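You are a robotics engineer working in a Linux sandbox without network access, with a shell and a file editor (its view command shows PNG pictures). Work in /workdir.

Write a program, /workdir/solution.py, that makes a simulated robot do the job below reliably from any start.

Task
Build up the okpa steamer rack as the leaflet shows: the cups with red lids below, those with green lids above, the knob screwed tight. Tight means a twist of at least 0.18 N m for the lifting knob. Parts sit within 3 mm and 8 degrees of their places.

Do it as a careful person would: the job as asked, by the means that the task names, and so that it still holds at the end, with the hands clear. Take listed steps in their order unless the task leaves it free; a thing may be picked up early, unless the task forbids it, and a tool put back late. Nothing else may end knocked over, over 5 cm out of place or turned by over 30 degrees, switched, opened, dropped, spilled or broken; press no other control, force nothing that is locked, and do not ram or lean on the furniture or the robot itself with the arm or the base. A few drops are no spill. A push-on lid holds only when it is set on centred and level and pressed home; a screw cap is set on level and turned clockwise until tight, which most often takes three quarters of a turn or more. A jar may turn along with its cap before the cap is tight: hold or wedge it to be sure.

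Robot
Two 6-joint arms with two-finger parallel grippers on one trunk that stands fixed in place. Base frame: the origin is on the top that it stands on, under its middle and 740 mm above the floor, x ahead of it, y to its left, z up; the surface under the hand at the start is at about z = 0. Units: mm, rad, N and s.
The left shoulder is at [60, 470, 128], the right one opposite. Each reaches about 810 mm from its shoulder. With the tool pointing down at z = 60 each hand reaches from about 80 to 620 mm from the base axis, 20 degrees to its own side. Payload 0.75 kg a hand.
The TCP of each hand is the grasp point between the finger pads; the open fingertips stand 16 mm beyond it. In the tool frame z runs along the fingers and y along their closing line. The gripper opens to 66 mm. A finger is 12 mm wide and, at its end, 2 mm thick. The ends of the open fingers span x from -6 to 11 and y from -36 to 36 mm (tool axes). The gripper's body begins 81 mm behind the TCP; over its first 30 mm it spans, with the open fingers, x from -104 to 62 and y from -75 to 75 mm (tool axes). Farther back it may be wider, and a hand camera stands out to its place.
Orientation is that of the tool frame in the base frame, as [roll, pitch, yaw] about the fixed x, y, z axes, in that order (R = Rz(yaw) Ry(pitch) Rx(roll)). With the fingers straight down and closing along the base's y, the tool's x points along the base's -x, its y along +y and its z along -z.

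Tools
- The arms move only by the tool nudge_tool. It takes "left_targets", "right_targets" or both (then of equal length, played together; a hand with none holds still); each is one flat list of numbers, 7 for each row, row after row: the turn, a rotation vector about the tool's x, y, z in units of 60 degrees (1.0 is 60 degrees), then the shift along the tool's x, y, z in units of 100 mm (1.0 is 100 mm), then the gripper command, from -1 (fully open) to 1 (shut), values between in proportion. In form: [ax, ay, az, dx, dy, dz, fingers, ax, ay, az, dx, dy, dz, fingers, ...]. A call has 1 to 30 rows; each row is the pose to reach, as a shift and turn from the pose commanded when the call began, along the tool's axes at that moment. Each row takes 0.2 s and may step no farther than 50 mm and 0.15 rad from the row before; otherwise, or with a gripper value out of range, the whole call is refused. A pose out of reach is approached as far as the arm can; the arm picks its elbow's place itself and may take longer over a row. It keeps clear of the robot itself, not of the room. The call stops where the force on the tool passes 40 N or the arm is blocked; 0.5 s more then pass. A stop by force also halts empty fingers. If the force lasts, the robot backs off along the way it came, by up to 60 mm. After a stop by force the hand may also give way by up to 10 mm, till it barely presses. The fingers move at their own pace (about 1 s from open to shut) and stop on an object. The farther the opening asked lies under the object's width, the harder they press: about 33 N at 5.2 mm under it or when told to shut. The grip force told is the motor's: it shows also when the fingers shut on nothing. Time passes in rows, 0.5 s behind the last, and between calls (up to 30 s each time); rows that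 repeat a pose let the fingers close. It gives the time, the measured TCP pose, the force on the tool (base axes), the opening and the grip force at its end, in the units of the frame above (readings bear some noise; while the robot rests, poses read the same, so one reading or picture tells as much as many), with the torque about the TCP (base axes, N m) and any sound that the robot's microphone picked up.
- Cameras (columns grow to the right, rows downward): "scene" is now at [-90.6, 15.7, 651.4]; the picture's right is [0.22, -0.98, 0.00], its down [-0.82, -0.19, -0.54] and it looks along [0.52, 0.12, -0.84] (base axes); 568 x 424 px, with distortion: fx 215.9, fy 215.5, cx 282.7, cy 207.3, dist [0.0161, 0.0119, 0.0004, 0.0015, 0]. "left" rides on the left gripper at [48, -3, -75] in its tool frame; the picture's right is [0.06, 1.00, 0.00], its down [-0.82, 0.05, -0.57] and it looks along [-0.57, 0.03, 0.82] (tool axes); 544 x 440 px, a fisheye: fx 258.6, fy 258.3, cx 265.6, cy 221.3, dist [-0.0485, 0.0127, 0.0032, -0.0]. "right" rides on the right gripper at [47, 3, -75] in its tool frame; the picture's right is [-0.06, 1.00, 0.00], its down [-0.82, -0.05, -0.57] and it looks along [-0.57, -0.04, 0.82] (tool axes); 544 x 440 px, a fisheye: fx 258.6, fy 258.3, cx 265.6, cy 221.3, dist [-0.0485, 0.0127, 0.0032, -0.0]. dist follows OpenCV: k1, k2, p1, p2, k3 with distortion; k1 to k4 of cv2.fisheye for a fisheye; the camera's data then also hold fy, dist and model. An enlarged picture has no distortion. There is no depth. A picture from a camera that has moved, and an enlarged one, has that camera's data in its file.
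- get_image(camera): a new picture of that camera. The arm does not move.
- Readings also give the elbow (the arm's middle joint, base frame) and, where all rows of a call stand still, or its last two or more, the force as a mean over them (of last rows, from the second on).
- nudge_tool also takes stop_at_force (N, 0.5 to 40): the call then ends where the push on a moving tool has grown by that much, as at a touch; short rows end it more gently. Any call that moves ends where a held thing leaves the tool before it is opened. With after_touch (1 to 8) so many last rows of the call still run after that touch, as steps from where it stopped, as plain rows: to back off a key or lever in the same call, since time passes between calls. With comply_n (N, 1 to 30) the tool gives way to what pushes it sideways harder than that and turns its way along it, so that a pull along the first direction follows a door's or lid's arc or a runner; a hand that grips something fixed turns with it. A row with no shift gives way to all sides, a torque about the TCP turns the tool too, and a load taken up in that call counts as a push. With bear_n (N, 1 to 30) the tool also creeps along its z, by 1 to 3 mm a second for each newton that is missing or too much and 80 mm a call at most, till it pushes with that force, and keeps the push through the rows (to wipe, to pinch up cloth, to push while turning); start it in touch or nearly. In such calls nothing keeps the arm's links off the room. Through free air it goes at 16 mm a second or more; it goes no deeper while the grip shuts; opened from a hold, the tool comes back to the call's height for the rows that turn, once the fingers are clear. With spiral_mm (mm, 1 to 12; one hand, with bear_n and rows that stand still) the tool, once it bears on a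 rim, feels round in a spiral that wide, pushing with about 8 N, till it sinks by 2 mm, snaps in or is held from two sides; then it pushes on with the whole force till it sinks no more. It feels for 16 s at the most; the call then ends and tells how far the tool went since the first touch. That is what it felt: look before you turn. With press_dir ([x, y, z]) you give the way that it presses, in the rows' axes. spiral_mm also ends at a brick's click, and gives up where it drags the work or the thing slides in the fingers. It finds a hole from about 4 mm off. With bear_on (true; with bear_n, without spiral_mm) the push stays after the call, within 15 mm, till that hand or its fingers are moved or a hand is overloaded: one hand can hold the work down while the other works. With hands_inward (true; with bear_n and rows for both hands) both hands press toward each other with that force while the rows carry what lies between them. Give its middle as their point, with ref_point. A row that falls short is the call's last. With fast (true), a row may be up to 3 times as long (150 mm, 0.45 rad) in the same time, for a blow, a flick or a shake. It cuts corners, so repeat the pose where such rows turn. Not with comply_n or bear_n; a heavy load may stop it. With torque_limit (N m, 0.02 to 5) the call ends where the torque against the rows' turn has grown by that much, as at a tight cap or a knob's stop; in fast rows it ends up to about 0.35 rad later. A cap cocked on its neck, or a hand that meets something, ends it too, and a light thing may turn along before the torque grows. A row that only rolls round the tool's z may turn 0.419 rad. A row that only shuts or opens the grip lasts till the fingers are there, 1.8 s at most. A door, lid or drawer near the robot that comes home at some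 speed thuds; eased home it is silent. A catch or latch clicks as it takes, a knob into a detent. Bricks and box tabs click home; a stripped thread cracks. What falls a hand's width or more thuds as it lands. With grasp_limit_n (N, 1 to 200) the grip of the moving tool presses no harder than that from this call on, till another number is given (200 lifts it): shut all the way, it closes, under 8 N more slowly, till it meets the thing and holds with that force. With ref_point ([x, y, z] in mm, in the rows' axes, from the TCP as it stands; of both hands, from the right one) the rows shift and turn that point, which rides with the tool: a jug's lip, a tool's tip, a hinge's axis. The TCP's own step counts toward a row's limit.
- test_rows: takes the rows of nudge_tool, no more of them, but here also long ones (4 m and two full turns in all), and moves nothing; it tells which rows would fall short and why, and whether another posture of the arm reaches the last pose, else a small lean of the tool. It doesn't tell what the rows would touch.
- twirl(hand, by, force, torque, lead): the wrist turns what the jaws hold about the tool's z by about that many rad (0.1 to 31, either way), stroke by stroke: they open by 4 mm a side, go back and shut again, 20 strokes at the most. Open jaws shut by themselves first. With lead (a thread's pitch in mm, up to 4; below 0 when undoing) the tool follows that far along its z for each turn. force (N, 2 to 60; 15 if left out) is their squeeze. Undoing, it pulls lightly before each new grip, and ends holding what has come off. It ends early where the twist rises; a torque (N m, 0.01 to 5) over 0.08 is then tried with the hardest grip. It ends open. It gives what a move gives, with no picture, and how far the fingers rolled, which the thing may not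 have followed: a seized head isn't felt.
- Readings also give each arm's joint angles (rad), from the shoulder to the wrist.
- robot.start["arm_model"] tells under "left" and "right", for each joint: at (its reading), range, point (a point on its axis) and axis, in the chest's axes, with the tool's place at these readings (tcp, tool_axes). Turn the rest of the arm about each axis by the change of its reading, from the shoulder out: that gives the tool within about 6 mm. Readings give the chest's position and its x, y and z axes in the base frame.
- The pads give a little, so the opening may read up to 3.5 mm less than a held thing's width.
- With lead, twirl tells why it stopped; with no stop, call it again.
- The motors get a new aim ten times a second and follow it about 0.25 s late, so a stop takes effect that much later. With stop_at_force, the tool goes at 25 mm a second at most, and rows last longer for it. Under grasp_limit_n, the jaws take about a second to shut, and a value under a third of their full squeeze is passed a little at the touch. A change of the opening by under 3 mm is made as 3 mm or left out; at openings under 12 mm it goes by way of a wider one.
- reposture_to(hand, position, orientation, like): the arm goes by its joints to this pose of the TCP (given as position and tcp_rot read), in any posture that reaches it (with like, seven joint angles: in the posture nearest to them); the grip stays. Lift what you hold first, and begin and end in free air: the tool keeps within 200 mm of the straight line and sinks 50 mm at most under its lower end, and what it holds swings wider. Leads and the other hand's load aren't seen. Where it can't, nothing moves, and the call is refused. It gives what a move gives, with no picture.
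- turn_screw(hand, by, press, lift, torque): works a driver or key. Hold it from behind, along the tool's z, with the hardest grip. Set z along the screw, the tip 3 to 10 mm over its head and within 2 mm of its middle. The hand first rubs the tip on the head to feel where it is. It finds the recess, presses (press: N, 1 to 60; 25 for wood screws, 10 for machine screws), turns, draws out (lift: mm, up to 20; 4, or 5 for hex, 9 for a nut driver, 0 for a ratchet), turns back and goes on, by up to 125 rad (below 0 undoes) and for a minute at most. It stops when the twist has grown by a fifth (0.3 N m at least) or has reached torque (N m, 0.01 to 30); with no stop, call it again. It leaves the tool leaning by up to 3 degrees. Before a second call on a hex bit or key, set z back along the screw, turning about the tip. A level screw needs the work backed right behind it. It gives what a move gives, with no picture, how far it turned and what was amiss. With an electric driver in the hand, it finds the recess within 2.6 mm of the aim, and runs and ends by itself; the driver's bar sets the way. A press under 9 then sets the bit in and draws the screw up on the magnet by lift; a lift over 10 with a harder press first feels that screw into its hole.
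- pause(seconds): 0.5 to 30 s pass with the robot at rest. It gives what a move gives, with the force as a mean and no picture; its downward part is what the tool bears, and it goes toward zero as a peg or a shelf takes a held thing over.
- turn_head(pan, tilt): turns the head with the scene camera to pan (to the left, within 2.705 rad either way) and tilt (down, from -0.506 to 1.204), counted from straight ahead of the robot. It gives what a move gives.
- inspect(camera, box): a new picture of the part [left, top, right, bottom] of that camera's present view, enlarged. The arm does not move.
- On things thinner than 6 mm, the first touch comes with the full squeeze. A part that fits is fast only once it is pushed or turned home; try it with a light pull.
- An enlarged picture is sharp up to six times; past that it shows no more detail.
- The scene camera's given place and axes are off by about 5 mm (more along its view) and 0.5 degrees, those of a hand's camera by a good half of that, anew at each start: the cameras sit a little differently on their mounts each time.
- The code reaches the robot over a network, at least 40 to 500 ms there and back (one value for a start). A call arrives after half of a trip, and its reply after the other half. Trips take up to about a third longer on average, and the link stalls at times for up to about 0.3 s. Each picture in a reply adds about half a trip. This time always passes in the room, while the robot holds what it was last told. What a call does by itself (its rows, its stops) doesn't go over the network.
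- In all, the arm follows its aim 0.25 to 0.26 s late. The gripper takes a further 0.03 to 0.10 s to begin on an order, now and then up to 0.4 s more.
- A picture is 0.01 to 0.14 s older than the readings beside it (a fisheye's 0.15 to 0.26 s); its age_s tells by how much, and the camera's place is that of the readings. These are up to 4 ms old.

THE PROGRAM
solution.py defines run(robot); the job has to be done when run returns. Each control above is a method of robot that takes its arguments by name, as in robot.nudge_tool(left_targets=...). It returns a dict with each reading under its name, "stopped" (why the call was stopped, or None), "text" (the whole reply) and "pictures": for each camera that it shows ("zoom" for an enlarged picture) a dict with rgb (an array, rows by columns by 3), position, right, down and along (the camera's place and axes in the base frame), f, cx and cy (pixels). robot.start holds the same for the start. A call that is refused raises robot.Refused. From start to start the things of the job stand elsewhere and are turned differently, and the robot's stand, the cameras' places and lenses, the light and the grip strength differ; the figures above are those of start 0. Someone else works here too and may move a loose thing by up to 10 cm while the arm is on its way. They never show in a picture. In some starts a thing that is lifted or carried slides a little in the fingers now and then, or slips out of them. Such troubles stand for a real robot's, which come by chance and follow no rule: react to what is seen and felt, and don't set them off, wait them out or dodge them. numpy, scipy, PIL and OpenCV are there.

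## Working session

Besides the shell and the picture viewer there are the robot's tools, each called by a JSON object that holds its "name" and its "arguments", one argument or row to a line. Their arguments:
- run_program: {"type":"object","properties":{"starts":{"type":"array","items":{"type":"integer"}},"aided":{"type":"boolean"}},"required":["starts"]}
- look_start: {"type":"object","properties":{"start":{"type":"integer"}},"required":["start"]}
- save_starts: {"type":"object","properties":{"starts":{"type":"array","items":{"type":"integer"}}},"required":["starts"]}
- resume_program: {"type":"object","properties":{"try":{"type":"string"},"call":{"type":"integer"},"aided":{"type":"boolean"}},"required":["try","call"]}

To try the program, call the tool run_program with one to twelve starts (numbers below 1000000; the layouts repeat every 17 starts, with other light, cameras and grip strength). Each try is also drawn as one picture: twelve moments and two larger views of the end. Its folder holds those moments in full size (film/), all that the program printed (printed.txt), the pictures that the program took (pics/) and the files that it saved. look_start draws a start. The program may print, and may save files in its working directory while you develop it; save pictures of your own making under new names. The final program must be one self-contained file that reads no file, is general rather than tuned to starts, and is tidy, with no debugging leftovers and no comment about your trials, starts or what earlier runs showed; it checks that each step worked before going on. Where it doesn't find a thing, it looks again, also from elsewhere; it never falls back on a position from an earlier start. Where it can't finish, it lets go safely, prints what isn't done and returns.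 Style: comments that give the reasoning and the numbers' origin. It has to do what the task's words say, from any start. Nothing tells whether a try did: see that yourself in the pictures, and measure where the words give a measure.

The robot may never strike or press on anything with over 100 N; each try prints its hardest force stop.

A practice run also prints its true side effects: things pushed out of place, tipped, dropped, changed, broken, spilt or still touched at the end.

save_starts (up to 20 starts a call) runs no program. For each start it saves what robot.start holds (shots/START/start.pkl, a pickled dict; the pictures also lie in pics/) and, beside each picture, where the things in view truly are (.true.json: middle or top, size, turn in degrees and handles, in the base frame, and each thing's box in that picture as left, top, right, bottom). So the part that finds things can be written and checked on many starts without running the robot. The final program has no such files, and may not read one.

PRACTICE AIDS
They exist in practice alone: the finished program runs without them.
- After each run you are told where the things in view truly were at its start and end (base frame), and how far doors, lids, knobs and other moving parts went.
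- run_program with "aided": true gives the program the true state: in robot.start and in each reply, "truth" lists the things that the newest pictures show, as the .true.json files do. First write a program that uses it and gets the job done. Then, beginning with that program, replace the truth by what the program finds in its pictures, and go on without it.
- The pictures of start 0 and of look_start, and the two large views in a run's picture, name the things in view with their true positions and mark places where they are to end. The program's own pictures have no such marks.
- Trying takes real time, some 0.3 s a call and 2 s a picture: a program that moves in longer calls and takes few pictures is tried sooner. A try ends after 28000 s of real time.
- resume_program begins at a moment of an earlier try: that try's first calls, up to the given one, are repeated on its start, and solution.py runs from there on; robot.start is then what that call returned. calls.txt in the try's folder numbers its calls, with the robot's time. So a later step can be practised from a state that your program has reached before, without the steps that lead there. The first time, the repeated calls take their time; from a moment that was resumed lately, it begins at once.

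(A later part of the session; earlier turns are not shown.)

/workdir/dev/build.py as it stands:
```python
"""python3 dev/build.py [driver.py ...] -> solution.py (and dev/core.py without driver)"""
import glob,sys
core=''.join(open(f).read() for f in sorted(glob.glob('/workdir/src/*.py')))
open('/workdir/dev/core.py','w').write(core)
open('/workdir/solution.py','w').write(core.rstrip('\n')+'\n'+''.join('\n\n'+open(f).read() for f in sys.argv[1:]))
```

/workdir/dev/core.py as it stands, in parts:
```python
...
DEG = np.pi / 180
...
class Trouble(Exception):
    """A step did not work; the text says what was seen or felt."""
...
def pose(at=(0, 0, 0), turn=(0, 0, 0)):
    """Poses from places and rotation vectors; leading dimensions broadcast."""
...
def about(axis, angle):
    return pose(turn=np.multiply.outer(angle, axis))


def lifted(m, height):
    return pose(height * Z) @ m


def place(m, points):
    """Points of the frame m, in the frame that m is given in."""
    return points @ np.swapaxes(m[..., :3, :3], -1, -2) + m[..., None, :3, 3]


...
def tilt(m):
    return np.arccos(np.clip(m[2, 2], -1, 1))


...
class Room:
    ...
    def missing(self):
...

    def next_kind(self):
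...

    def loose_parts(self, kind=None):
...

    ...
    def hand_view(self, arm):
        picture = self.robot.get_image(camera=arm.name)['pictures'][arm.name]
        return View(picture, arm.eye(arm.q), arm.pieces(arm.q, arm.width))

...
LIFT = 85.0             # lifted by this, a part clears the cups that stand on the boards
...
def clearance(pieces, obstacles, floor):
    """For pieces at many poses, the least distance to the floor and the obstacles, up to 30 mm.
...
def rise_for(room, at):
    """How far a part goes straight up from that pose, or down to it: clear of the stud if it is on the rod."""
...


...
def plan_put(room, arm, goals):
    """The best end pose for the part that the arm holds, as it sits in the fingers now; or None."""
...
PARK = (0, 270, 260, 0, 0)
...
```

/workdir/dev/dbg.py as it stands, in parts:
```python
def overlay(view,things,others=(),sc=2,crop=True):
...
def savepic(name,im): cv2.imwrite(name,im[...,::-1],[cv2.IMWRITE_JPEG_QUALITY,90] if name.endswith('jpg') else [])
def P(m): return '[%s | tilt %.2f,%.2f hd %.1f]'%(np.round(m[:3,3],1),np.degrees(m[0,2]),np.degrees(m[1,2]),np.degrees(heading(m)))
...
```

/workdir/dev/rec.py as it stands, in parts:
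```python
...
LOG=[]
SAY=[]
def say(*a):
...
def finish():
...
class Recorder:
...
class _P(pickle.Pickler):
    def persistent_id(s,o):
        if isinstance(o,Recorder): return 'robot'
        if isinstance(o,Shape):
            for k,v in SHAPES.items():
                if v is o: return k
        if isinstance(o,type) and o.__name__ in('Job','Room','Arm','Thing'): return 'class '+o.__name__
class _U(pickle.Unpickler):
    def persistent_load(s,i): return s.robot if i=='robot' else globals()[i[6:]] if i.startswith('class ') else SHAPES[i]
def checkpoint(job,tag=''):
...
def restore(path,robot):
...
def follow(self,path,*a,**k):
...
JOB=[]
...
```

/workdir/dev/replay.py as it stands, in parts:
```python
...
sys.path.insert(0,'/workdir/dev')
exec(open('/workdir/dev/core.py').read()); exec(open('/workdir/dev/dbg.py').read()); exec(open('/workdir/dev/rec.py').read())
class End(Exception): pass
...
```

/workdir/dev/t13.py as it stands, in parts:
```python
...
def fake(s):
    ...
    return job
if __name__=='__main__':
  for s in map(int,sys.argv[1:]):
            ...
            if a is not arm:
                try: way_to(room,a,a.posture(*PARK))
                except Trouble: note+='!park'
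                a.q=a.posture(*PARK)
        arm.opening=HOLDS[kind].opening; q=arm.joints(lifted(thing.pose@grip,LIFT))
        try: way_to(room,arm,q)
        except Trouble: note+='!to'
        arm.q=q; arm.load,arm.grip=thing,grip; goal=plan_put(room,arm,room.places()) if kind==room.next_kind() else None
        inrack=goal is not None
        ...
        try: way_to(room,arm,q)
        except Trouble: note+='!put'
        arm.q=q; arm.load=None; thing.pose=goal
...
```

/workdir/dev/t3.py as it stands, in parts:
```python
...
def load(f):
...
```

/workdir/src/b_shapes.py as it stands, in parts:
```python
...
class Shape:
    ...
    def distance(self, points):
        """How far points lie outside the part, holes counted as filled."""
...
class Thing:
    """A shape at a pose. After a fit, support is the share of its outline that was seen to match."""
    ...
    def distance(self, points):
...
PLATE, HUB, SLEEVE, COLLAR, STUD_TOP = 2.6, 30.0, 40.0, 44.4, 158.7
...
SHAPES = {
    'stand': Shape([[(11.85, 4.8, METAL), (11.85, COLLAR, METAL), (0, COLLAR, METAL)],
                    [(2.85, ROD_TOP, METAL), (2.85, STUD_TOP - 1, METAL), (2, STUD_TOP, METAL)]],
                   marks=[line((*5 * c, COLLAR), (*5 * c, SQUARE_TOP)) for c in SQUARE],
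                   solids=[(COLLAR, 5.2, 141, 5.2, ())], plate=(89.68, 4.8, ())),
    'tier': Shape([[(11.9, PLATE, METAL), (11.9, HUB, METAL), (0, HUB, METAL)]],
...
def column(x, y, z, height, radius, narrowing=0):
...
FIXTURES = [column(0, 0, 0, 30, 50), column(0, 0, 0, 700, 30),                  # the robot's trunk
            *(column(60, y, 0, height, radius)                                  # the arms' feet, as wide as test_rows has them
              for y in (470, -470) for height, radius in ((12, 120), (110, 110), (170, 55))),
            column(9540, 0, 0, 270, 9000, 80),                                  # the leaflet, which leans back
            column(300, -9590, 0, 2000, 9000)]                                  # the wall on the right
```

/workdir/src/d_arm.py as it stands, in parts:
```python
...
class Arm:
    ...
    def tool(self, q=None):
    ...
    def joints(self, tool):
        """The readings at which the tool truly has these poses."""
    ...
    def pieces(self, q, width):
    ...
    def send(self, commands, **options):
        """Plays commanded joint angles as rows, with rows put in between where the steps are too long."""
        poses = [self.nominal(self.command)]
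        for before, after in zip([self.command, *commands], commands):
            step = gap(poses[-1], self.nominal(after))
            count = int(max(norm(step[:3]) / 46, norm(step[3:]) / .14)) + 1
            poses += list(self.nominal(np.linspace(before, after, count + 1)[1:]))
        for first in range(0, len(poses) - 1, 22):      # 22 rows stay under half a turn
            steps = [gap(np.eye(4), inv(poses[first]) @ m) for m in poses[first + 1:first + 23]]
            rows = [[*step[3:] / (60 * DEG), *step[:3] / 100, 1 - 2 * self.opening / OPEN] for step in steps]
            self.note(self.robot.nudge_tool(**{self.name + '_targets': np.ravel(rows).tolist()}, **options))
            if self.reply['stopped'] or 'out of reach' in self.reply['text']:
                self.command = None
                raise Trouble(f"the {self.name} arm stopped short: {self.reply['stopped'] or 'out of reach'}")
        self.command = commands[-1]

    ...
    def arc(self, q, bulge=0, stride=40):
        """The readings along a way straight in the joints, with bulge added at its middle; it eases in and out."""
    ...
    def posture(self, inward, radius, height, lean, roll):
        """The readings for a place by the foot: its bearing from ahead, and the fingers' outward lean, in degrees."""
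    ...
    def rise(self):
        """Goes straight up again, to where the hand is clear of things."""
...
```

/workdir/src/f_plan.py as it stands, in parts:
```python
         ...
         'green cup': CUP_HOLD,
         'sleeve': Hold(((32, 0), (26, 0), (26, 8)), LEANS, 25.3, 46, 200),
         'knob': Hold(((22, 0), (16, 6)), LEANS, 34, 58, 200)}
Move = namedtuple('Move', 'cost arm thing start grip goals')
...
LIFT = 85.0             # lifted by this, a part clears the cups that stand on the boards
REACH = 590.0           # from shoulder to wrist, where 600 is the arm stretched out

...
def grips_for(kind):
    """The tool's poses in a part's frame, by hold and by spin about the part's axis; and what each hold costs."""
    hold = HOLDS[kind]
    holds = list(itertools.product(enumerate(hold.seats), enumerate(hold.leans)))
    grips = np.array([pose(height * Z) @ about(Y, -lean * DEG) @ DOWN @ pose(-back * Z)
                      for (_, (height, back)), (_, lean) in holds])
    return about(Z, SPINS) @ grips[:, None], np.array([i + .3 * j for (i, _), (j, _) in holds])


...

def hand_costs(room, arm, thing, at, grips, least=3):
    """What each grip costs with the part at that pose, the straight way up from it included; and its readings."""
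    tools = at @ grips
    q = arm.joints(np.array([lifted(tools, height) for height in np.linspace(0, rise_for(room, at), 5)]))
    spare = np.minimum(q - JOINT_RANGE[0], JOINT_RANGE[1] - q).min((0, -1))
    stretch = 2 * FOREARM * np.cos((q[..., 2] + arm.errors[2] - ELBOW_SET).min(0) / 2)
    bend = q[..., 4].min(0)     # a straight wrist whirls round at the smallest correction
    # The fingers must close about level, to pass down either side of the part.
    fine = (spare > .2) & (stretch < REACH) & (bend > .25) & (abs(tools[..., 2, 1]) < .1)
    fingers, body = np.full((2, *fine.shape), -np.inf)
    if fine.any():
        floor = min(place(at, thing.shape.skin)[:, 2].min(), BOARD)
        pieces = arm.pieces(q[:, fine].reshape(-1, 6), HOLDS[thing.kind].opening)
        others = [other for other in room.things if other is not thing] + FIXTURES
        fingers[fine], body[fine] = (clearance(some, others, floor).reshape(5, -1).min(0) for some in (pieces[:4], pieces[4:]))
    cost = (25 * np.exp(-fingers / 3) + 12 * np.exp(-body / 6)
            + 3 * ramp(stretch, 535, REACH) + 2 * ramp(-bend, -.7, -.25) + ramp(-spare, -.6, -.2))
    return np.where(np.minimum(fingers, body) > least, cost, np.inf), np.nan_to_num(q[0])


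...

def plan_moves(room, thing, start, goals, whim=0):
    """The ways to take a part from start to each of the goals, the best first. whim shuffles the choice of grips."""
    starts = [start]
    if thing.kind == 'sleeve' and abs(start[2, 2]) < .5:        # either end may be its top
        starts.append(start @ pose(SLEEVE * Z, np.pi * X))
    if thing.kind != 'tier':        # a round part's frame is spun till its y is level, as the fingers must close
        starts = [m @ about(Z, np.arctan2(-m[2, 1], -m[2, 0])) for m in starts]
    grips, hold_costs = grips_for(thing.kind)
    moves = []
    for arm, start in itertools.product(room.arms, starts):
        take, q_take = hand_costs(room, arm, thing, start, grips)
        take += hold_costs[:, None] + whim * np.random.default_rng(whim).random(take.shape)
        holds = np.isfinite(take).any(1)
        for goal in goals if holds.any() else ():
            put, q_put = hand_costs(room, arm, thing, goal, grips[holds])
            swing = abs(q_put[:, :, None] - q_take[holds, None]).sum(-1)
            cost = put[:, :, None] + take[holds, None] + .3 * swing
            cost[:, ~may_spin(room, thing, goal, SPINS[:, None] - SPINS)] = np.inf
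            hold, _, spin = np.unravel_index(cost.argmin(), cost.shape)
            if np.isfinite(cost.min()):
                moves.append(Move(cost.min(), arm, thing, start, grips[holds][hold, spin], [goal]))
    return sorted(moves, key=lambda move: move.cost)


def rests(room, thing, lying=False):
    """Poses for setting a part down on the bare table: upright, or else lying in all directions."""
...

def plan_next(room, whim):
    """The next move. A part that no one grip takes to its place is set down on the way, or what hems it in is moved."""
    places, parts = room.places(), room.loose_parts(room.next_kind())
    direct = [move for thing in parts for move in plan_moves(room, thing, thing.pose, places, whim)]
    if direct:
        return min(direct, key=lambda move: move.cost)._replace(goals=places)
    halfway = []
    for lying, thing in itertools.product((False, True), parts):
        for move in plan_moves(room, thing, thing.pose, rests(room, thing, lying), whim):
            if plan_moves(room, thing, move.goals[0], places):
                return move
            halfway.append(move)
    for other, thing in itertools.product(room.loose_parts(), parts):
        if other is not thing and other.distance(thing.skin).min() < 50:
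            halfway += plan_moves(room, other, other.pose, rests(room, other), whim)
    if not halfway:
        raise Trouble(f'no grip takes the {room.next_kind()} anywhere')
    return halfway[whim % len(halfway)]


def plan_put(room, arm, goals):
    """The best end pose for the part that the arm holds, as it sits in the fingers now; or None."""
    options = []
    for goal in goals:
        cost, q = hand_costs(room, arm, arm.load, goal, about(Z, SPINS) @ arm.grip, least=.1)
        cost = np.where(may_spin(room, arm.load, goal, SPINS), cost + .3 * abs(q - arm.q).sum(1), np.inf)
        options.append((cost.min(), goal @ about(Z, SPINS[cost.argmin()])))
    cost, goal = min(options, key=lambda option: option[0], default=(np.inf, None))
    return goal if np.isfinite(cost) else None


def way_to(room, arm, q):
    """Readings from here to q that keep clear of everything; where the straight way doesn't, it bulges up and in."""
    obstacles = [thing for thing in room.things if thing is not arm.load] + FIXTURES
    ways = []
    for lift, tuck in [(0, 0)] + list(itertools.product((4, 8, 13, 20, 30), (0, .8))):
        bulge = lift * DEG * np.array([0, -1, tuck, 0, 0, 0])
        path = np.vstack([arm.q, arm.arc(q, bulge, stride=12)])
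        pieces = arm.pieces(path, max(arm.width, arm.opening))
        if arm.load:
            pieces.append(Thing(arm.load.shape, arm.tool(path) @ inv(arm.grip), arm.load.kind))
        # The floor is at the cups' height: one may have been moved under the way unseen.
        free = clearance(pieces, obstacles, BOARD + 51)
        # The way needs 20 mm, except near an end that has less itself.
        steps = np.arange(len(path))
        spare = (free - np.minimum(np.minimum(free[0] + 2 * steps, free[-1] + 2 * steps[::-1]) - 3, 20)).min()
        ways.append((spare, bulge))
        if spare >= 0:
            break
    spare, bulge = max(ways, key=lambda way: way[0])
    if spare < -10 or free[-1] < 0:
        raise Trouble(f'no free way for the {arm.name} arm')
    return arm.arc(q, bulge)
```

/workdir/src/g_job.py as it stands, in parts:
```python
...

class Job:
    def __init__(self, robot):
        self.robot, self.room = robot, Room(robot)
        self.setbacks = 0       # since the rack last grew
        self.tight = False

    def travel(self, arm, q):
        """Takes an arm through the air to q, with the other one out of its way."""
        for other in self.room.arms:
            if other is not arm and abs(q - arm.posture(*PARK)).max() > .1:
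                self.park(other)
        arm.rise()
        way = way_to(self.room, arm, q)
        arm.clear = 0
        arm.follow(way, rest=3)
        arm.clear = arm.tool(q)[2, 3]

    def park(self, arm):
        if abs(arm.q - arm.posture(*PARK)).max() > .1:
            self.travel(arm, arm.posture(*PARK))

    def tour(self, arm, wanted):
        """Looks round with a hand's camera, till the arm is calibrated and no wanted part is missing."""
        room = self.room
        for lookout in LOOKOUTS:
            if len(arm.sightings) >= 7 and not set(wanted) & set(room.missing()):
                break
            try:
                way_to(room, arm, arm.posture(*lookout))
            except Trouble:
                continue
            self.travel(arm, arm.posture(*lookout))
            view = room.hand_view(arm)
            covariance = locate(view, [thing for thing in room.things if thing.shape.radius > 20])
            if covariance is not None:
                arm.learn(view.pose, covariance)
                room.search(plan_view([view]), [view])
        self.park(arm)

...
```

```bash
cd /workdir && python3 - <<'E'
s=open('src/f_plan.py').read()
a=s.index("def plan_next"); b=s.index("def plan_put")
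s=s[:a]+'''def plan_aside(room, thing, onward, limit, whim):
    """A move of a part to the bare table, from where it can go on to one of the poses onward; or None."""
    for lying in (False, True):
        for move in plan_moves(room, thing, thing.pose, rests(room, thing, lying), whim):
            if move.cost < limit and any(on.cost < limit for on in plan_moves(room, thing, move.goals[0], onward)):
                return move
    return None


def hemmed_in(room):
    """The parts beside the rack that would be much harder to take once the next tier and its cups are on."""
    tier = room.places()[0]
    ghost = column(*tier[:2, 3], 0, tier[2, 3] + 25, SHAPES['tier'].radius)
    for thing in room.loose_parts():
        if thing.kind != 'tier' and ghost.distance(thing.middle)[0] < 110:
            grips, hold_costs = grips_for(thing.kind)
            now, later = (min((hand_costs(room, arm, thing, start, grips, extra=extra)[0] + hold_costs[:, None]).min()
                              for arm in room.arms for start in framings(thing, thing.pose)) for extra in ([], [ghost]))
            if later > now + 5:
                yield thing


def plan_next(room, whim):
    """The next move: a part straight to its place, or to where it is easier to take, or a part out of the way."""
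    places, parts = room.places(), room.loose_parts(room.next_kind())
    direct = [move._replace(goals=places) for thing in parts for move in plan_moves(room, thing, thing.pose, places, whim)]
    neighbours = [other for other in room.loose_parts()
                  if any(other is not thing and other.distance(thing.skin).min() < 30 for thing in parts)]

    def aside(things, limit):
        return (plan_aside(room, thing, rests(room, thing)[:3], limit, whim) for thing in things)

    def choices():
        if room.next_kind() == 'tier':
            yield from aside(hemmed_in(room), np.inf)
        for limit in (EASY + whim, np.inf):
            yield min((move for move in direct if move.cost < limit), key=lambda move: move.cost, default=None)
            yield from (plan_aside(room, thing, places, limit, whim) for thing in parts)
            yield from aside(neighbours, limit)
        yield from aside(parts, np.inf)

    for move in choices():
        if move:
            return move
    raise Trouble(f'no grip takes the {room.next_kind()} anywhere')


'''+s[b:]
s=s.replace('''    starts = [start]
    if thing.kind == 'sleeve' and abs(start[2, 2]) < .5:        # either end may be its top
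        starts.append(start @ pose(SLEEVE * Z, np.pi * X))
    if thing.kind != 'tier':        # a round part's frame is spun till its y is level, as the fingers must close
        starts = [m @ about(Z, np.arctan2(-m[2, 1], -m[2, 0])) for m in starts]
''','')
s=s.replace("itertools.product(room.arms, starts)","itertools.product(room.arms, framings(thing, start))")
s=s.replace('''def plan_moves(''','''def framings(thing, at):
    """Poses that are the same to a part as at. A round one is spun till its y is level, as the fingers must close."""
    if thing.kind == 'tier':
        return [at]
    ends = [at, at @ pose(SLEEVE * Z, np.pi * X)] if thing.kind == 'sleeve' else [at]       # either end may be its top
    return [m @ about(Z, np.arctan2(-m[2, 1], -m[2, 0])) for m in ends if len(ends) == 1 or m[2, 2] > -.5]


def plan_moves(''')
s=s.replace("def hand_costs(room, arm, thing, at, grips, least=3):","def hand_costs(room, arm, thing, at, grips, least=3, extra=()):")
s=s.replace("others = [other for other in room.things if other is not thing] + FIXTURES","others = [other for other in (*room.things, *FIXTURES, *extra) if other is not thing]")
s=s.replace("25 * np.exp(-fingers / 3)","30 * np.exp(-fingers / 2.3)")
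s=s.replace("np.array([i + .3 * j for (i, _), (j, _) in holds])","np.array([i + .3 * j + 2 * (lean > 60) for (i, _), (j, lean) in holds])")
s=s.replace("((32, 0), (26, 0), (26, 8))","((30, 0), (22, 10))").replace("((22, 0), (16, 6))","((22, 0), (14, 6))")
s=s.replace("REACH = 590.0 ","EASY = 11               # a move that costs less has a good 5 mm of room, and no joint near its end\nREACH = 590.0 ")
open('src/f_plan.py','w').write(s)
E
python3 dev/build.py; (python3 dev/t13.py 0 1 2 3 4 5 6 7 8 > /tmp/a.txt 2>&1 & python3 dev/t13.py 9 10 11 12 13 14 15 16 > /tmp/b.txt 2>&1; wait); cat /tmp/a.txt /tmp/b.txt
```

```text
0 t:l45/4 r:l55/4 r:l-45/4 r:l-15/5 r:r55/6 s:l0/3 t:r45/7 g:l0/2 g:l55/4 g:l0/4 g:r55/6 k:r55/12 39s
1 t:l45/4 r:l45/4 r:r55/4 r:r45/4 r:l-45/5 s:l30/2 t:r45/4 g:l0/2 g:r55/3 g:l45/4 g:r45/5 k:r45/4 33s
2 t:l45/4 r:l45/4 r:r45/4 r:l30/4 r:l0/7 s:l15/2 t:r45/3 g:r55/4 g:r30/4 g:l-45/5 g:r15/1>(110,-202) g:l55/6 k:r45/4 42s
3 g:l-30/3>(167,121) t:l45/4 r:r55/4 r:l30/4 r:l-15/5 r:l-15/5 s:l90/10>(164,231L) s:l55/9 t:r45/5 g:l0/3 g:l0/3 g:l0/4 g:r55/9 k:r45/6 55s
4 t:l45/4 r:r55/4 r:l45/4 r:l30/5 r:l-15/1>(113,140) r:r45/4 s:l30/2 t:r45/3 g:l0/3 g:l45/4 g:r45/4 g:l90/10>(171,101L) g:l-30/10 k:r45/4 39s
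5 t:l45/4 r:l45/4 r:r45/4 r:l45/4 r:l45/7 s:l30/3 t:r45/3 g:l0/3 g:r55/3 g:r-45/5 g:l45/6 k:r45/4 29s
6 t:r45/4 r:r55/3 r:l45/4 r:r45/4 r:l-45/5 s:l30/2 t:l45/3 g:l0/3 g:r55/3 g:r45/4 g:l-45/4 k:r45/6 37s
7 r:r-30/2>(147,37) t:l45/4 r:r55/3 r:l55/4 r:l55/4 r:r30/10 s:l30/2 t:r45/3 g:l55/3 g:r45/4 g:r45/4 g:l-45/5 k:r45/4 40s
8 t:l45/2 r:r55/3 r:l45/4 r:l-15/5 r:r45/6 s:l15/2 g:l30/2>(133,52) t:r45/5 g:l0/2 g:l0/4 g:r55/4 g:r55/7 k:r45/7 27s
9 r:r55/4>(147,52) t:r45/2 r:l45/4 r:r45/4 r:l15/4 r:l45/5 s:r30/2 t:l45/3 g:l0/2 g:r55/3 g:l0/4 g:r45/5 k:r45/4 48s
10 t:l45/4 r:r55/3 r:l55/4 r:r30/5 r:l-30/6 s:l30/3 t:r45/3 g:r0/2 g:l55/3 g:l45/4 g:r0/4 k:l30/6 35s
11 t:l45/4 r:r55/3 r:l45/4 r:l-15/5 r:l55/6 s:l30/3 t:r45/5 g:l0/2 g:l0/3 g:l-15/5 g:r55/9 k:r45/6 36s
12 t:l45/4 r:l45/4 r:r55/4 r:l-15/5 r:r-30/5!put s:l30/2 t:r45/3 g:l0/3 g:r45/4 g:r45/4 g:r0/0>(118,-144) g:l45/4 k:l30/5 33s
13 r:r-30/4>(113,76) t:l45/4 r:l55/3 r:l45/4 r:l45/5 r:r55/5 s:l15/3 t:r45/8 g:l0/2 g:l0/4 g:r55/7 g:r90/10>(120,48L) g:l-45/7 k:l45/6 44s
14 t:l45/4 r:r55/3 r:l55/4 r:r45/4 r:l-30/5 s:l75/16 t:r45/3 g:l55/3 g:r45/4 g:r0/4 g:l45/4 k:r45/5 40s
15 g:l-30/2>(168,71) t:r45/4 r:l45/4 r:r55/4 r:l45/4 r:r45/6 s:l15/2 t:l45/3 g:l0/3 g:r55/3 g:r45/4 g:l-45/5 k:r30/6 49s
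16 t:r45/4 r:r45/4 r:l45/4 r:l30/4 r:l0/1>(142,194) r:r55/5 s:l30/2 t:l45/3 g:l55/3 g:r55/3 g:l55/4 g:r-45/5 k:r55/9 42s
```

```bash
cd /workdir && cat > /tmp/d.py <<'E'
import sys; sys.path.insert(0,'/workdir/dev')
import t13; from t13 import *
job=fake(12); room=job.room
t=room.loose_parts('tier')[0]; t.pose=room.places()[0]; room.rack.append(t)
for t in room.loose_parts('red cup'):
    if tilt(t.pose)<.5: t.pose=room.places()[0]; room.rack.append(t)
for k in range(4):
  # try each hole as the last one
  if k: c=room.rack[1+k]; c.pose=room.places()[0]
  mv=plan_next(room,0); arm=mv.arm; th=mv.thing; print(mv.cost,P(mv.grip),P(mv.start@mv.grip))
  arm.q=arm.joints(lifted(mv.start@mv.grip,LIFT)); arm.load,arm.grip=th,mv.grip; arm.opening=0; arm.width=55
  g=plan_put(room,arm,mv.goals); q=arm.joints(lifted(g,rise_for(room,g))@mv.grip); print(arm.q,q)
  obstacles=[x for x in room.things if x is not th]+FIXTURES
  for lift in (0,8,20,30):
    path=np.vstack([arm.q,arm.arc(q,lift*DEG*np.array([0,-1,0,0,0,0]),stride=12)]); ps=arm.pieces(path,55)+[Thing(th.shape,arm.tool(path)@inv(arm.grip),th.kind)]
    print(lift,clearance(ps,obstacles,60).round()[::3])
  arm.load=None; arm.q=arm.posture(*PARK)
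E
python3 /tmp/d.py
```

```text
2.042243907361047 [[ 0.  0. 52.] | tilt 28.65,-0.00 hd -0.0] [[418.7 -91.8  19.7] | tilt 40.42,2.83 hd -176.0]
[ 1.04  0.37  1.69 -0.93  0.81  1.54] [0.93 0.27 1.62 0.54 1.1  1.77]
0 [ 12.   5.  -3. -10. -16. -21. -24. -27. -27. -25. -20. -14.  -4.   8.  22.]
8 [12. 30. 30. 30. 30. 30. 30. 30. 30. 30. 30. 30. 30. 30. 30. 30.]
20 [12. 30. 30. 30. 30. 30. 30. 30. 30. 30. 30. 30. 30. 30. 30. 30. 30. 30.]
30 [12. 30. 30. 30. 30. 30. 30. 30. 30. 30. 27. 25. 27. 30. 30. 30. 30. 30. 30. 30. 30.]
4.6313934826228005 [[ 0.  0. 52.] | tilt 40.51,0.00 hd 180.0] [[418.7 -91.8  19.7] | tilt 28.58,2.00 hd 4.0]
[ 0.96  0.4   1.53 -0.5   0.93 -2.  ] [ 1.11  0.32  1.58  0.73  0.7  -1.09]
0 [12.  7.  2. -2. -5. -7. -8. -8. -7. -5. -1. -1.  5. 14. 23. 21. 21.]
8 [12. 30. 30. 30. 30. 30. 30. 30. 30. 30. 30. 30. 30. 30. 30. 30. 29. 23.]
20 [12. 30. 30. 30. 30. 30. 30. 30. 30. 30. 30. 30. 30. 30. 30. 30. 30. 30. 30. 30. 23.]
30 [12. 30. 30. 30. 30. 30. 30. 30. 30. 30. 30. 30. 30. 30. 30. 30. 30. 30. 30. 30. 30. 30. 30. 25.]
3.7527219497438997 [[ 0.  0. 52.] | tilt 46.93,0.00 hd 180.0] [[418.7 -91.8  19.7] | tilt 19.55,1.37 hd 4.0]
[ 0.91  0.45  1.39 -0.29  1.08 -2.19] [ 0.86  0.54  1.32  1.02  1.08 -1.59]
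0 [ 12.   5.  -2.  -8. -12. -15. -16. -16. -13.  -9.  -3.   4.  13.  24.  30.]
8 [12. 30. 30. 30. 30. 30. 30. 30. 30. 30. 30. 30. 30. 30. 30. 29.]
20 [12. 30. 30. 30. 30. 30. 30. 30. 30. 30. 30. 30. 30. 30. 30. 30. 30. 30. 28.]
30 [12. 30. 30. 30. 30. 30. 30. 30. 30. 30. 30. 30. 30. 30. 30. 30. 30. 30. 30. 30. 30. 28.]
2.042243907361047 [[ 0.  0. 52.] | tilt 28.65,-0.00 hd -0.0] [[418.7 -91.8  19.7] | tilt 40.42,2.83 hd -176.0]
[ 1.04  0.37  1.69 -0.93  0.81  1.54] [0.93 0.27 1.62 0.54 1.1  1.77]
0 [ 12.   5.  -3. -10. -16. -21. -24. -27. -27. -25. -20. -14.  -4.   8.  22.]
8 [12. 30. 30. 30. 30. 30. 30. 30. 30. 30. 30. 30. 30. 30. 30. 30.]
20 [12. 30. 30. 30. 30. 30. 30. 30. 30. 30. 30. 30. 30. 30. 30. 30. 30. 30.]
30 [12. 30. 30. 30. 30. 30. 30. 30. 30. 30. 27. 25. 27. 30. 30. 30. 30. 30. 30. 30. 30.]
```

```bash
cd /workdir && sed -e "s/except Trouble: note+='!put'/except Trouble:\n            obstacles=[x for x in room.things if x is not thing]+FIXTURES; print(arm.q,q)\n            for lift in (0,8,20,30):\n              path=np.vstack([arm.q,arm.arc(q,lift*DEG*np.array([0,-1,0,0,0,0]),stride=12)]); ps=arm.pieces(path,66)+[Thing(thing.shape,arm.tool(path)@inv(arm.grip),thing.kind)]; print(lift,clearance(ps,obstacles,60).round()[::2])/" dev/t13.py > dev/t13b.py; python3 dev/t13b.py 12
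```

```text
[ 1.93 -0.19  2.19 -0.12  1.65 -0.22] [ 1.41  0.48  1.22 -0.46  1.16 -2.06]
0 [ 25.  25.  25.  25.  25.  26.  26.  27.  15.   5.  -6. -16. -20. -17.  -8. -29. -18.  -2.  15.  30.]
8 [ 25.  20.  21.  24.  30.  30.  30.  30.  30.  29.  19.  14.  13.   2.  -8. -16. -17. -15.  -5.  10.  26.  27.]
20 [ 25.  13.   1.  -7. -12. -13. -13. -11.  -7.  -1.   6.  14.  24.  30.  30.  30.  23.  13.   6.   5.   7.  11.  18.  26.  30.  29.  26.]
30 [ 25.  12.  -5. -19. -29. -38. -44. -48. -50. -50. -48. -45. -40. -33. -25. -15.  -3.  11.  25.  30.  30.  29.  24.  23.  22.  22.  24.  28.  30.  30.  29.  26.]
12 t:l45/4 r:l45/4 r:r55/4 r:l-15/5 r:r-30/5 s:l30/2 t:r45/3 g:l0/3 g:r45/4 g:r45/4 g:r0/0>(118,-144) g:l45/4 k:l30/5 16s
```

```bash
cd /workdir && python3 - <<'E'
def sub(f,a,b,n=1):
    s=open(f).read(); assert s.count(a)>=1,(f,a); open(f,'w').write(s.replace(a,b) if n==0 else s.replace(a,b,n))
sub('src/f_plan.py','''    """Readings from here to q that keep clear of everything; where the straight way doesn't, it bulges up and in."""''','''    """The room to spare on the best way from here to q, and its readings. Where need be, it bulges up and in."""''')
sub('src/f_plan.py','''        spare = (free - np.minimum(np.minimum(free[0] + 2 * steps, free[-1] + 2 * steps[::-1]) - 3, 20)).min()
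''','''        spare = (free - np.minimum(np.minimum(free[0] + 2 * steps, max(free[-1], 3) + 2 * steps[::-1]) - 3, 20)).min()
''')
sub('src/f_plan.py','''    if spare < -10 or free[-1] < 0:
        raise Trouble(f'no free way for the {arm.name} arm')
    return arm.arc(q, bulge)''','''    return spare, arm.arc(q, bulge)''')
sub('src/f_plan.py','(0, .8))','(0, .8, 1.6))')
s=open('src/g_job.py').read(); a=s.index("    def travel("); b=s.index("    def tour(")
s=s[:a]+'''    def travel(self, arm, q):
        """Takes an arm through the air to q, with the other one out of its way. A tight way goes by the parking place."""
        if not parked(arm, q):
            for other in self.room.arms:
                if other is not arm:
                    self.park(other)
        arm.rise()
        spare, way = way_to(self.room, arm, q)
        if spare < 0 and not parked(arm, q):
            self.park(arm)
            spare, way = way_to(self.room, arm, q)
        if spare < -10:
            raise Trouble(f'there is no free way for the {arm.name} arm')
        arm.clear = 0
        arm.follow(way, rest=3)
        arm.clear = arm.tool(q)[2, 3]

    def park(self, arm):
        if not parked(arm, arm.q):
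            self.travel(arm, arm.posture(*PARK))

'''+s[b:]
s=s.replace('''            try:
                way_to(room, arm, arm.posture(*lookout))
            except Trouble:
                continue
''','''            if way_to(room, arm, arm.posture(*lookout))[0] < -10:
                continue
''')
s=s.replace('''class Job:''','''def parked(arm, q):
    return abs(q - arm.posture(*PARK)).max() < .1


class Job:''')
open('src/g_job.py','w').write(s)
s=open('dev/t13.py').read()
s=s.replace("                try: way_to(room,a,a.posture(*PARK))\n                except Trouble: note+='!park'\n","                note+=w(room,a,a.posture(*PARK),'!park')\n")
s=s.replace("        try: way_to(room,arm,q)\n        except Trouble: note+='!to'\n","        note+=w(room,arm,q,'!to')\n").replace("        try: way_to(room,arm,q)\n        except Trouble: note+='!put'\n","        note+=w(room,arm,q,'!put')\n")
s=s.replace("if __name__","def w(room,arm,q,t):\n    sp=way_to(room,arm,q)[0]\n    if sp>=0: return ''\n    a=way_to(room,arm,arm.posture(*PARK))[0]; arm.q=arm.posture(*PARK); return t+'%.0f,%.0f,%.0f'%(sp,a,way_to(room,arm,q)[0])\nif __name__")
open('dev/t13.py','w').write(s)
E
rm dev/t13b.py
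cat > dev/x8.py <<'E'
# full run with logging
_add=Job.add_part
def add_part(self):
    checkpoint(self); _add(self)
Job.add_part=add_part
_tighten=Job.tighten
def tighten(self):
    checkpoint(self); _tighten(self)
Job.tighten=tighten
_take=Job.take
def take(self,mv):
    say('TAKE',mv.thing.kind,mv.arm.name,'cost %.1f'%mv.cost,'at',P(mv.start),'lean %.0f'%np.degrees(np.arctan2(np.cross(mv.grip[:3,2],mv.grip[:3,1])[2],-mv.grip[2,2])),'t %.0f'%mv.arm.reply['time_s'],'real %.0f cpu %.0f'%(time.time()-T0,time.process_time()))
    _take(self,mv); say('width',mv.arm.width)
Job.take=take
_over=Job.look_over
def look_over(self):
    checkpoint(self,'o'); _over(self); r=self.room
    say('SEEN missing',r.missing(),'sightings',[len(a.sightings) for a in r.arms],' '.join('%s(%d,%d,%d%s)'%(t.kind[0],*t.middle,'' if tilt(t.pose)<.1 else ' t%d'%np.degrees(tilt(t.pose))) for t in r.things if t not in r.rack[1:]))
    savepic('plan_%03d.jpg'%len(LOG),overlay(r.plan,r.things,(),1))
Job.look_over=look_over
_print=print
def print(*a):
    SAY.append('[%d] PRINT '%len(LOG)+' '.join(map(str,a))); _print('[%d]'%len(LOG),*a)
T0=time.time()
_run=run; _Job=Job
def truth(rec,*keys): return [(x['name'][:9],x['centre'],x['yaw'],x['tilt']) for x in rec.truth or [] if any(k in x['name'] for k in keys)]
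def twirl_log(rec):
    for i,(n,k,r) in enumerate(LOG):
        if n=='twirl': print(i+1,k,[l for l in r['text'].split('\n') if not l.startswith(('left_','right_','chest','head'))],r['stopped'],[(x['name'][:9],x['centre'],x['yaw']) for x in r.get('truth') or [] if 'knob' in x['name'] or 'stand' in x['name']])
def run(robot):
    global Job
    rec=Recorder(robot)
    job=restore(RESUME,rec) if 'RESUME' in globals() else _Job(rec); JOB.append(job)
    try:
        Job=lambda robot: job
        _cls=_Job
        _run(rec)
    finally:
        twirl_log(rec); print('real %.0f cpu %.0f'%(time.time()-T0,time.process_time())); finish()
E
python3 - <<'E'
s=open('/workdir/dev/rec.py').read()
s=s.replace("globals()[i[6:]] if i.startswith('class ')","globals().get('_'+i[6:],globals()[i[6:]]) if i.startswith('class ')")
open('/workdir/dev/rec.py','w').write(s)
E
python3 dev/build.py dev/dbg.py dev/rec.py dev/x8.py; python3 dev/t13.py 12; python3 -c "import solution"
```

```text
12 t:l45/4 r:l45/4 r:r55/4 r:l-15/5 r:r-30/5!to-3,10,-3!put-12,-3,4 s:l30/2 t:r45/3 g:l0/3 g:r45/4 g:r45/4 g:r0/0>(118,-144) g:l45/4 k:l30/5 16s
```

{"name": "run_program", "arguments": {
  "starts": [34,35,36,37],
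  "aided": true
}}

```text
start 34: the program crashed; ended at 129 s after 64 calls; force stops 0; side effects: none; picture: runs/014_start34/film.png
truly, at the start (base frame, mm): steamer stand middle [339.0, 150.0, 80.0], turned 90.0 degrees; steamer tier middle [407.0, 474.0, 24.0], turned 85.0 degrees; red okpa cup middle [113.0, 291.0, 26.0], turned -158.0 degrees; red okpa cup middle [261.0, -224.0, 35.0], turned 100.0 degrees; red okpa cup middle [233.0, 519.0, 35.0], turned -72.0 degrees; red okpa cup middle [328.0, -68.0, 35.0], turned 79.0 degrees; steamer tier middle [425.0, -278.0, 24.0], turned -102.0 degrees; green okpa cup middle [238.0, -303.0, 35.0], turned 90.0 degrees; green okpa cup middle [204.0, 430.0, 35.0], turned 5.0 degrees; green okpa cup middle [111.0, -66.0, 26.0], turned 134.0 degrees; green okpa cup middle [472.0, 312.0, 35.0], turned 75.0 degrees; spacer sleeve middle [473.0, 154.0, 20.0], turned 31.0 degrees; lifting knob middle [484.0, 76.0, 14.0], turned 10.0 degrees; right cup board middle [360.0, -200.0, 5.0], turned -90.0 degrees; steamer leaflet middle [640.0, 100.0, 133.0], turned -90.0 degrees; left cup board middle [360.0, 400.0, 5.0], turned -90.0 degrees
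truly, at the end (base frame, mm): steamer stand middle [339.0, 150.0, 80.0], turned 90.0 degrees; steamer tier middle [407.0, 474.0, 24.0], turned 85.0 degrees; red okpa cup middle [113.0, 291.0, 26.0], turned -158.0 degrees; red okpa cup middle [261.0, -224.0, 35.0], turned 100.0 degrees; red okpa cup middle [233.0, 519.0, 35.0], turned -72.0 degrees; red okpa cup middle [328.0, -68.0, 35.0], turned 79.0 degrees; steamer tier middle [425.0, -278.0, 24.0], turned -102.0 degrees; green okpa cup middle [238.0, -303.0, 35.0], turned 90.0 degrees; green okpa cup middle [204.0, 430.0, 35.0], turned 5.0 degrees; green okpa cup middle [111.0, -66.0, 26.0], turned 134.0 degrees; green okpa cup middle [472.0, 312.0, 35.0], turned 75.0 degrees; spacer sleeve middle [473.0, 154.0, 20.0], turned 31.0 degrees; lifting knob middle [484.0, 76.0, 14.0], turned 10.0 degrees; left cup board middle [360.0, 400.0, 5.0], turned -90.0 degrees; yellow t-shirt middle [300.0, 694.0, 35.0], its own corners (two of the hem, then the upper outer ends) [[295.0, 613.0, 2.0], [277.0, 689.0, 1.0], [398.0, 711.0, 1.0], [227.0, 633.0, 3.0]], the middle of its top edge [352.0, 786.0, 2.0], 17% lying open; right cup board middle [360.0, -200.0, 5.0], turned -90.0 degrees
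[64] real 226 cpu 35
Traceback (most recent call last):
  File "solution.py", line 1607, in run
    _run(rec)
    ~~~~^^^^^
  File "solution.py", line 1474, in run
    job.work()
    ~~~~~~~~^^
  File "solution.py", line 1451, in work
    self.add_part()
    ~~~~~~~~~~~~~^^
  File "solution.py", line 1574, in add_part
    checkpoint(self); _add(self)
    ~~~~~~~~~~^^^^^^
  File "solution.py", line 1526, in checkpoint
    with open('cp_%03d%s.pkl'%(len(LOG),tag),'wb') as f: _P(f).dump(job)
                                                         ~~~~~~~~~~^^^^^
_pickle.PicklingError: Can't pickle <class '<run_path>.View'>: import of module '<run_path>' failed

start 35: the program crashed; ended at 155 s after 62 calls; force stops 0; side effects: none; picture: runs/014_start35/film.png
truly, at the start (base frame, mm): steamer stand middle [336.0, 68.0, 80.0], turned -82.0 degrees; steamer tier middle [414.0, 421.0, 24.0], turned 89.0 degrees; red okpa cup middle [86.0, 333.0, 26.0], turned -81.0 degrees; red okpa cup middle [248.0, -199.0, 35.0], turned 171.0 degrees; red okpa cup middle [115.0, 219.0, 26.0], turned 32.0 degrees; red okpa cup middle [488.0, -35.0, 26.0], turned -78.0 degrees; steamer tier middle [414.0, -372.0, 24.0], turned -175.0 degrees; green okpa cup middle [251.0, -337.0, 35.0], turned 130.0 degrees; green okpa cup middle [271.0, 356.0, 35.0], turned -178.0 degrees; green okpa cup middle [234.0, -110.0, 35.0], turned 27.0 degrees; green okpa cup middle [397.0, 226.0, 35.0], turned 85.0 degrees; spacer sleeve middle [475.0, 269.0, 29.0], turned -175.0 degrees; lifting knob middle [387.0, -162.0, 23.0], turned -96.0 degrees; right cup board middle [354.0, -251.0, 5.0], turned -90.0 degrees; steamer leaflet middle [640.0, 36.0, 133.0], turned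 -88.0 degrees; left cup board middle [360.0, 350.0, 5.0], turned -90.0 degrees
truly, at the end (base frame, mm): steamer stand middle [336.0, 68.0, 80.0], turned -82.0 degrees; steamer tier middle [414.0, 421.0, 24.0], turned 89.0 degrees; red okpa cup middle [86.0, 333.0, 26.0], turned -81.0 degrees; red okpa cup middle [248.0, -199.0, 35.0], turned 171.0 degrees; red okpa cup middle [115.0, 219.0, 26.0], turned 32.0 degrees; red okpa cup middle [488.0, -35.0, 26.0], turned -78.0 degrees; steamer tier middle [414.0, -372.0, 24.0], turned -175.0 degrees; green okpa cup middle [251.0, -337.0, 35.0], turned 130.0 degrees; green okpa cup middle [271.0, 356.0, 35.0], turned -178.0 degrees; green okpa cup middle [234.0, -110.0, 35.0], turned 27.0 degrees; green okpa cup middle [397.0, 226.0, 35.0], turned 85.0 degrees; spacer sleeve middle [475.0, 269.0, 29.0], turned -175.0 degrees; lifting knob middle [387.0, -162.0, 23.0], turned -96.0 degrees; yellow t-shirt middle [300.0, 644.0, 35.0], its own corners (two of the hem, then the upper outer ends) [[295.0, 563.0, 2.0], [277.0, 639.0, 1.0], [398.0, 661.0, 1.0], [227.0, 583.0, 3.0]], the middle of its top edge [352.0, 736.0, 2.0], 17% lying open; left cup board middle [360.0, 350.0, 5.0], turned -90.0 degrees; right cup board middle [354.0, -251.0, 5.0], turned -90.0 degrees
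[62] real 257 cpu 36
Traceback (most recent call last):
  File "solution.py", line 1607, in run
    _run(rec)
    ~~~~^^^^^
  File "solution.py", line 1474, in run
    job.work()
    ~~~~~~~~^^
  File "solution.py", line 1451, in work
    self.add_part()
    ~~~~~~~~~~~~~^^
  File "solution.py", line 1574, in add_part
    checkpoint(self); _add(self)
    ~~~~~~~~~~^^^^^^
  File "solution.py", line 1526, in checkpoint
    with open('cp_%03d%s.pkl'%(len(LOG),tag),'wb') as f: _P(f).dump(job)
                                                         ~~~~~~~~~~^^^^^
_pickle.PicklingError: Can't pickle <class '<run_path>.View'>: import of module '<run_path>' failed

start 36: the program crashed; ended at 131 s after 64 calls; force stops 0; side effects: none; picture: runs/014_start36/film.png
truly, at the start (base frame, mm): steamer stand middle [293.0, 74.0, 80.0], turned 3.0 degrees; steamer tier middle [466.0, 395.0, 24.0], turned -84.0 degrees; red okpa cup middle [250.0, 460.0, 35.0], turned 62.0 degrees; red okpa cup middle [228.0, -261.0, 35.0], turned 130.0 degrees; red okpa cup middle [162.0, 233.0, 26.0], turned 119.0 degrees; red okpa cup middle [481.0, 48.0, 26.0], turned -66.0 degrees; steamer tier middle [432.0, -328.0, 24.0], turned 26.0 degrees; green okpa cup middle [227.0, -349.0, 35.0], turned 90.0 degrees; green okpa cup middle [118.0, 328.0, 26.0], turned -85.0 degrees; green okpa cup middle [205.0, -130.0, 35.0], turned 128.0 degrees; green okpa cup middle [501.0, -56.0, 26.0], turned -90.0 degrees; spacer sleeve middle [468.0, 153.0, 20.0], turned 5.0 degrees; lifting knob middle [423.0, -86.0, 14.0], turned -46.0 degrees; yellow t-shirt middle [300.0, 644.0, 35.0], its own corners (two of the hem, then the upper outer ends) [[295.0, 563.0, 2.0],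 [277.0, 639.0, 1.0], [398.0, 660.0, 1.0], [227.0, 583.0, 3.0]], the middle of its top edge [353.0, 736.0, 2.0], 17% lying open; right cup board middle [350.0, -247.0, 5.0], turned -90.0 degrees; left cup board middle [351.0, 341.0, 5.0], turned -88.0 degrees
truly, at the end (base frame, mm): steamer stand middle [207.0, 52.0, 80.0], turned 3.0 degrees; steamer tier middle [466.0, 395.0, 24.0], turned -84.0 degrees; red okpa cup middle [250.0, 460.0, 35.0], turned 62.0 degrees; red okpa cup middle [228.0, -261.0, 35.0], turned 130.0 degrees; red okpa cup middle [162.0, 233.0, 26.0], turned 119.0 degrees; red okpa cup middle [481.0, 48.0, 26.0], turned -66.0 degrees; steamer tier middle [432.0, -328.0, 24.0], turned 26.0 degrees; green okpa cup middle [227.0, -349.0, 35.0], turned 90.0 degrees; green okpa cup middle [118.0, 328.0, 26.0], turned -85.0 degrees; green okpa cup middle [205.0, -130.0, 35.0], turned 128.0 degrees; green okpa cup middle [501.0, -56.0, 26.0], turned -90.0 degrees; spacer sleeve middle [468.0, 153.0, 20.0], turned 5.0 degrees; lifting knob middle [423.0, -86.0, 14.0], turned -46.0 degrees; yellow t-shirt middle [300.0, 644.0, 35.0], its own corners (two of the hem, then the upper outer ends) [[295.0, 563.0, 2.0], [277.0, 639.0, 1.0], [398.0, 660.0, 1.0], [227.0, 583.0, 3.0]], the middle of its top edge [353.0, 736.0, 2.0], 17% lying open; left cup board middle [351.0, 341.0, 5.0], turned -88.0 degrees; right cup board middle [350.0, -247.0, 5.0], turned -90.0 degrees
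[64] Looking again: there is no free way for the right arm.
[64] real 227 cpu 36
Traceback (most recent call last):
  File "solution.py", line 1607, in run
    _run(rec)
    ~~~~^^^^^
  File "solution.py", line 1474, in run
    job.work()
    ~~~~~~~~^^
  File "solution.py", line 1448, in work
    self.look_over()
    ~~~~~~~~~~~~~~^^
  File "solution.py", line 1587, in look_over
    checkpoint(self,'o'); _over(self); r=self.room
    ~~~~~~~~~~^^^^^^^^^^
  File "solution.py", line 1526, in checkpoint
    with open('cp_%03d%s.pkl'%(len(LOG),tag),'wb') as f: _P(f).dump(job)
                                                         ~~~~~~~~~~^^^^^
_pickle.PicklingError: Can't pickle <class '<run_path>.View'>: import of module '<run_path>' failed

start 37: the program crashed; ended at 133 s after 73 calls; force stops 0; side effects: none; picture: runs/014_start37/film.png
truly, at the start (base frame, mm): steamer stand middle [311.0, 136.0, 80.0], turned 25.0 degrees; steamer tier middle [418.0, 490.0, 24.0], turned -90.0 degrees; red okpa cup middle [211.0, 587.0, 35.0], turned 1.0 degrees; red okpa cup middle [259.0, -102.0, 35.0], turned -155.0 degrees; red okpa cup middle [101.0, 317.0, 26.0], turned -3.0 degrees; red okpa cup middle [489.0, 88.0, 26.0], turned 173.0 degrees; steamer tier middle [443.0, -281.0, 24.0], turned 174.0 degrees; green okpa cup middle [132.0, -242.0, 26.0], turned 129.0 degrees; green okpa cup middle [213.0, 450.0, 35.0], turned 58.0 degrees; green okpa cup middle [103.0, -23.0, 26.0], turned 113.0 degrees; green okpa cup middle [373.0, 270.0, 25.0], turned -179.0 degrees; spacer sleeve middle [426.0, 279.0, 13.0], turned 0.0 degrees; lifting knob middle [393.0, -60.0, 23.0], turned 149.0 degrees; right cup board middle [360.0, -150.0,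 5.0], turned -90.0 degrees; steamer leaflet middle [639.0, 170.0, 133.0], turned -89.0 degrees; left cup board middle [360.0, 450.0, 5.0], turned -90.0 degrees
truly, at the end (base frame, mm): steamer stand middle [311.0, 136.0, 80.0], turned 25.0 degrees; steamer tier middle [418.0, 490.0, 24.0], turned -90.0 degrees; red okpa cup middle [211.0, 587.0, 35.0], turned 1.0 degrees; red okpa cup middle [259.0, -102.0, 35.0], turned -155.0 degrees; red okpa cup middle [101.0, 317.0, 26.0], turned -3.0 degrees; red okpa cup middle [489.0, 88.0, 26.0], turned 173.0 degrees; steamer tier middle [443.0, -281.0, 24.0], turned 174.0 degrees; green okpa cup middle [132.0, -242.0, 26.0], turned 129.0 degrees; green okpa cup middle [213.0, 450.0, 35.0], turned 58.0 degrees; green okpa cup middle [103.0, -23.0, 26.0], turned 113.0 degrees; green okpa cup middle [373.0, 270.0, 25.0], turned -179.0 degrees; spacer sleeve middle [426.0, 279.0, 13.0], turned 0.0 degrees; lifting knob middle [393.0, -60.0, 23.0], turned 149.0 degrees; left cup board middle [360.0, 450.0, 5.0], turned -90.0 degrees; yellow t-shirt middle [300.0, 744.0, 35.0], its own corners (two of the hem, then the upper outer ends) [[295.0, 663.0, 2.0], [277.0, 739.0, 1.0], [398.0, 760.0, 1.0], [227.0, 683.0, 3.0]], the middle of its top edge [353.0, 836.0, 2.0], 17% lying open; right cup board middle [360.0, -150.0, 5.0], turned -90.0 degrees
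[73] real 247 cpu 46
Traceback (most recent call last):
  File "solution.py", line 1607, in run
    _run(rec)
    ~~~~^^^^^
  File "solution.py", line 1474, in run
    job.work()
    ~~~~~~~~^^
  File "solution.py", line 1451, in work
    self.add_part()
    ~~~~~~~~~~~~~^^
  File "solution.py", line 1574, in add_part
    checkpoint(self); _add(self)
    ~~~~~~~~~~^^^^^^
  File "solution.py", line 1526, in checkpoint
    with open('cp_%03d%s.pkl'%(len(LOG),tag),'wb') as f: _P(f).dump(job)
                                                         ~~~~~~~~~~^^^^^
_pickle.PicklingError: Can't pickle <class '<run_path>.View'>: import of module '<run_path>' failed
```

```bash
ls /workdir/runs | tail -5
```

```text
013_start46
014_start34
014_start35
014_start36
014_start37
```

```bash
cd /workdir && sed -i "s/in('Job','Room','Arm','Thing')/in('Job','Room','Arm','Thing','View','Block')/" dev/rec.py && cat > dev/moves.py <<'E'
"""prints when things truly moved (from an aided log)"""
import pickle,sys,numpy as np
for run in sys.argv[1:]:
    L=pickle.load(open(run+'/log.pkl','rb')); last={}
    for i,(n,k,r) in enumerate(L):
        for x in r.get('truth') or []:
            if any(a in x['name'] for a in('stand','knob','sleeve','board','shirt','leaflet')):
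                p=last.get(x['name']); c=np.array(x['centre'])
                if p is not None and np.linalg.norm(p-c)>4: print(run,i+1,n,r.get('time_s'),x['name'],p,c,r.get('left_position'),r.get('right_position'))
                last[x['name']]=c
E
python3 dev/moves.py runs/014_start3?; cat runs/014_start3?/say.txt; cat runs/014_start36/calls.txt | tr '\n' ';' | sed 's/nudge_tool/N/g;s/get_image/G/g;s/inspect/I/g'
```

```text
runs/014_start36 41 nudge_tool 71.0 steamer stand [293.  74.  80.] [207.  52.  80.] [107.8, 191.4, 189.2] [326.1, -469.5, 260.5]
[64] SEEN missing [] sightings [7, 7] t(424,-272,23) t(398,477,23) s(335,153,77) r(259,-220,35) r(325,-64,34) r(106,291,25) r(224,520,34) g(109,-65,26) g(237,-299,35) g(196,431,35) g(464,316,34) k(471,79,22) s(463,157,25)
[64] PRINT real 226 cpu 35
[62] SEEN missing [] sightings [7, 7] t(411,-371,23) t(415,419,23) s(337,67,78) r(247,-198,34) r(87,332,28) r(115,218,25) r(486,-35,26) g(233,-109,35) g(249,-336,35) g(397,225,34) g(272,355,34) k(388,-163,19) s(476,268,26)
[62] PRINT real 257 cpu 36
[64] PRINT Looking again: there is no free way for the right arm.
[64] PRINT real 227 cpu 36
[73] SEEN missing [] sightings [7, 7] t(420,498,23) t(452,-269,23) s(317,144,78) r(494,98,25) r(105,322,27) r(266,-93,35) r(213,594,34) g(111,-15,27) g(141,-233,27) g(215,456,35) g(376,278,25 t75) k(405,-51,15) s(430,288,12 t90)
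[73] PRINT real 247 cpu 46
1 1.7 s pause;2 2.6 s reposture_to;3 5.6 s N;4 7.3 s pause;5 8.2 s reposture_to;6 10.8 s N;7 11.0 s I;8 11.4 s I;9 11.7 s I;10 12.1 s I;11 12.4 s I;12 12.8 s I;13 13.1 s I;14 13.4 s I;15 16.5 s I;16 16.8 s I;17 17.5 s I;18 19.5 s I;19 19.9 s I;20 20.3 s I;21 20.7 s I;22 24.1 s I;23 24.5 s I;24 25.0 s I;25 25.4 s I;26 30.7 s I;27 35.6 s I;28 37.7 s N;29 37.9 s G;30 42.8 s N;31 43.1 s G;32 49.7 s N;33 50.9 s N;34 51.1 s G;35 54.6 s N;36 54.8 s G;37 60.6 s N;38 60.8 s G;39 66.8 s N;40 67.0 s G;41 71.0 s N;42 71.2 s G;43 77.4 s N;44 79.4 s N;45 79.6 s G;46 84.6 s N;47 84.8 s G;48 90.4 s N;49 92.7 s N;50 93.0 s G;51 97.3 s N;52 97.6 s G;53 103.0 s N;54 103.3 s G;55 108.9 s N;56 109.2 s G;57 114.0 s N;58 114.2 s G;59 119.5 s N;60 122.1 s N;61 122.3 s G;62 125.7 s N;63 125.9 s G;64 130.6 s N;
```

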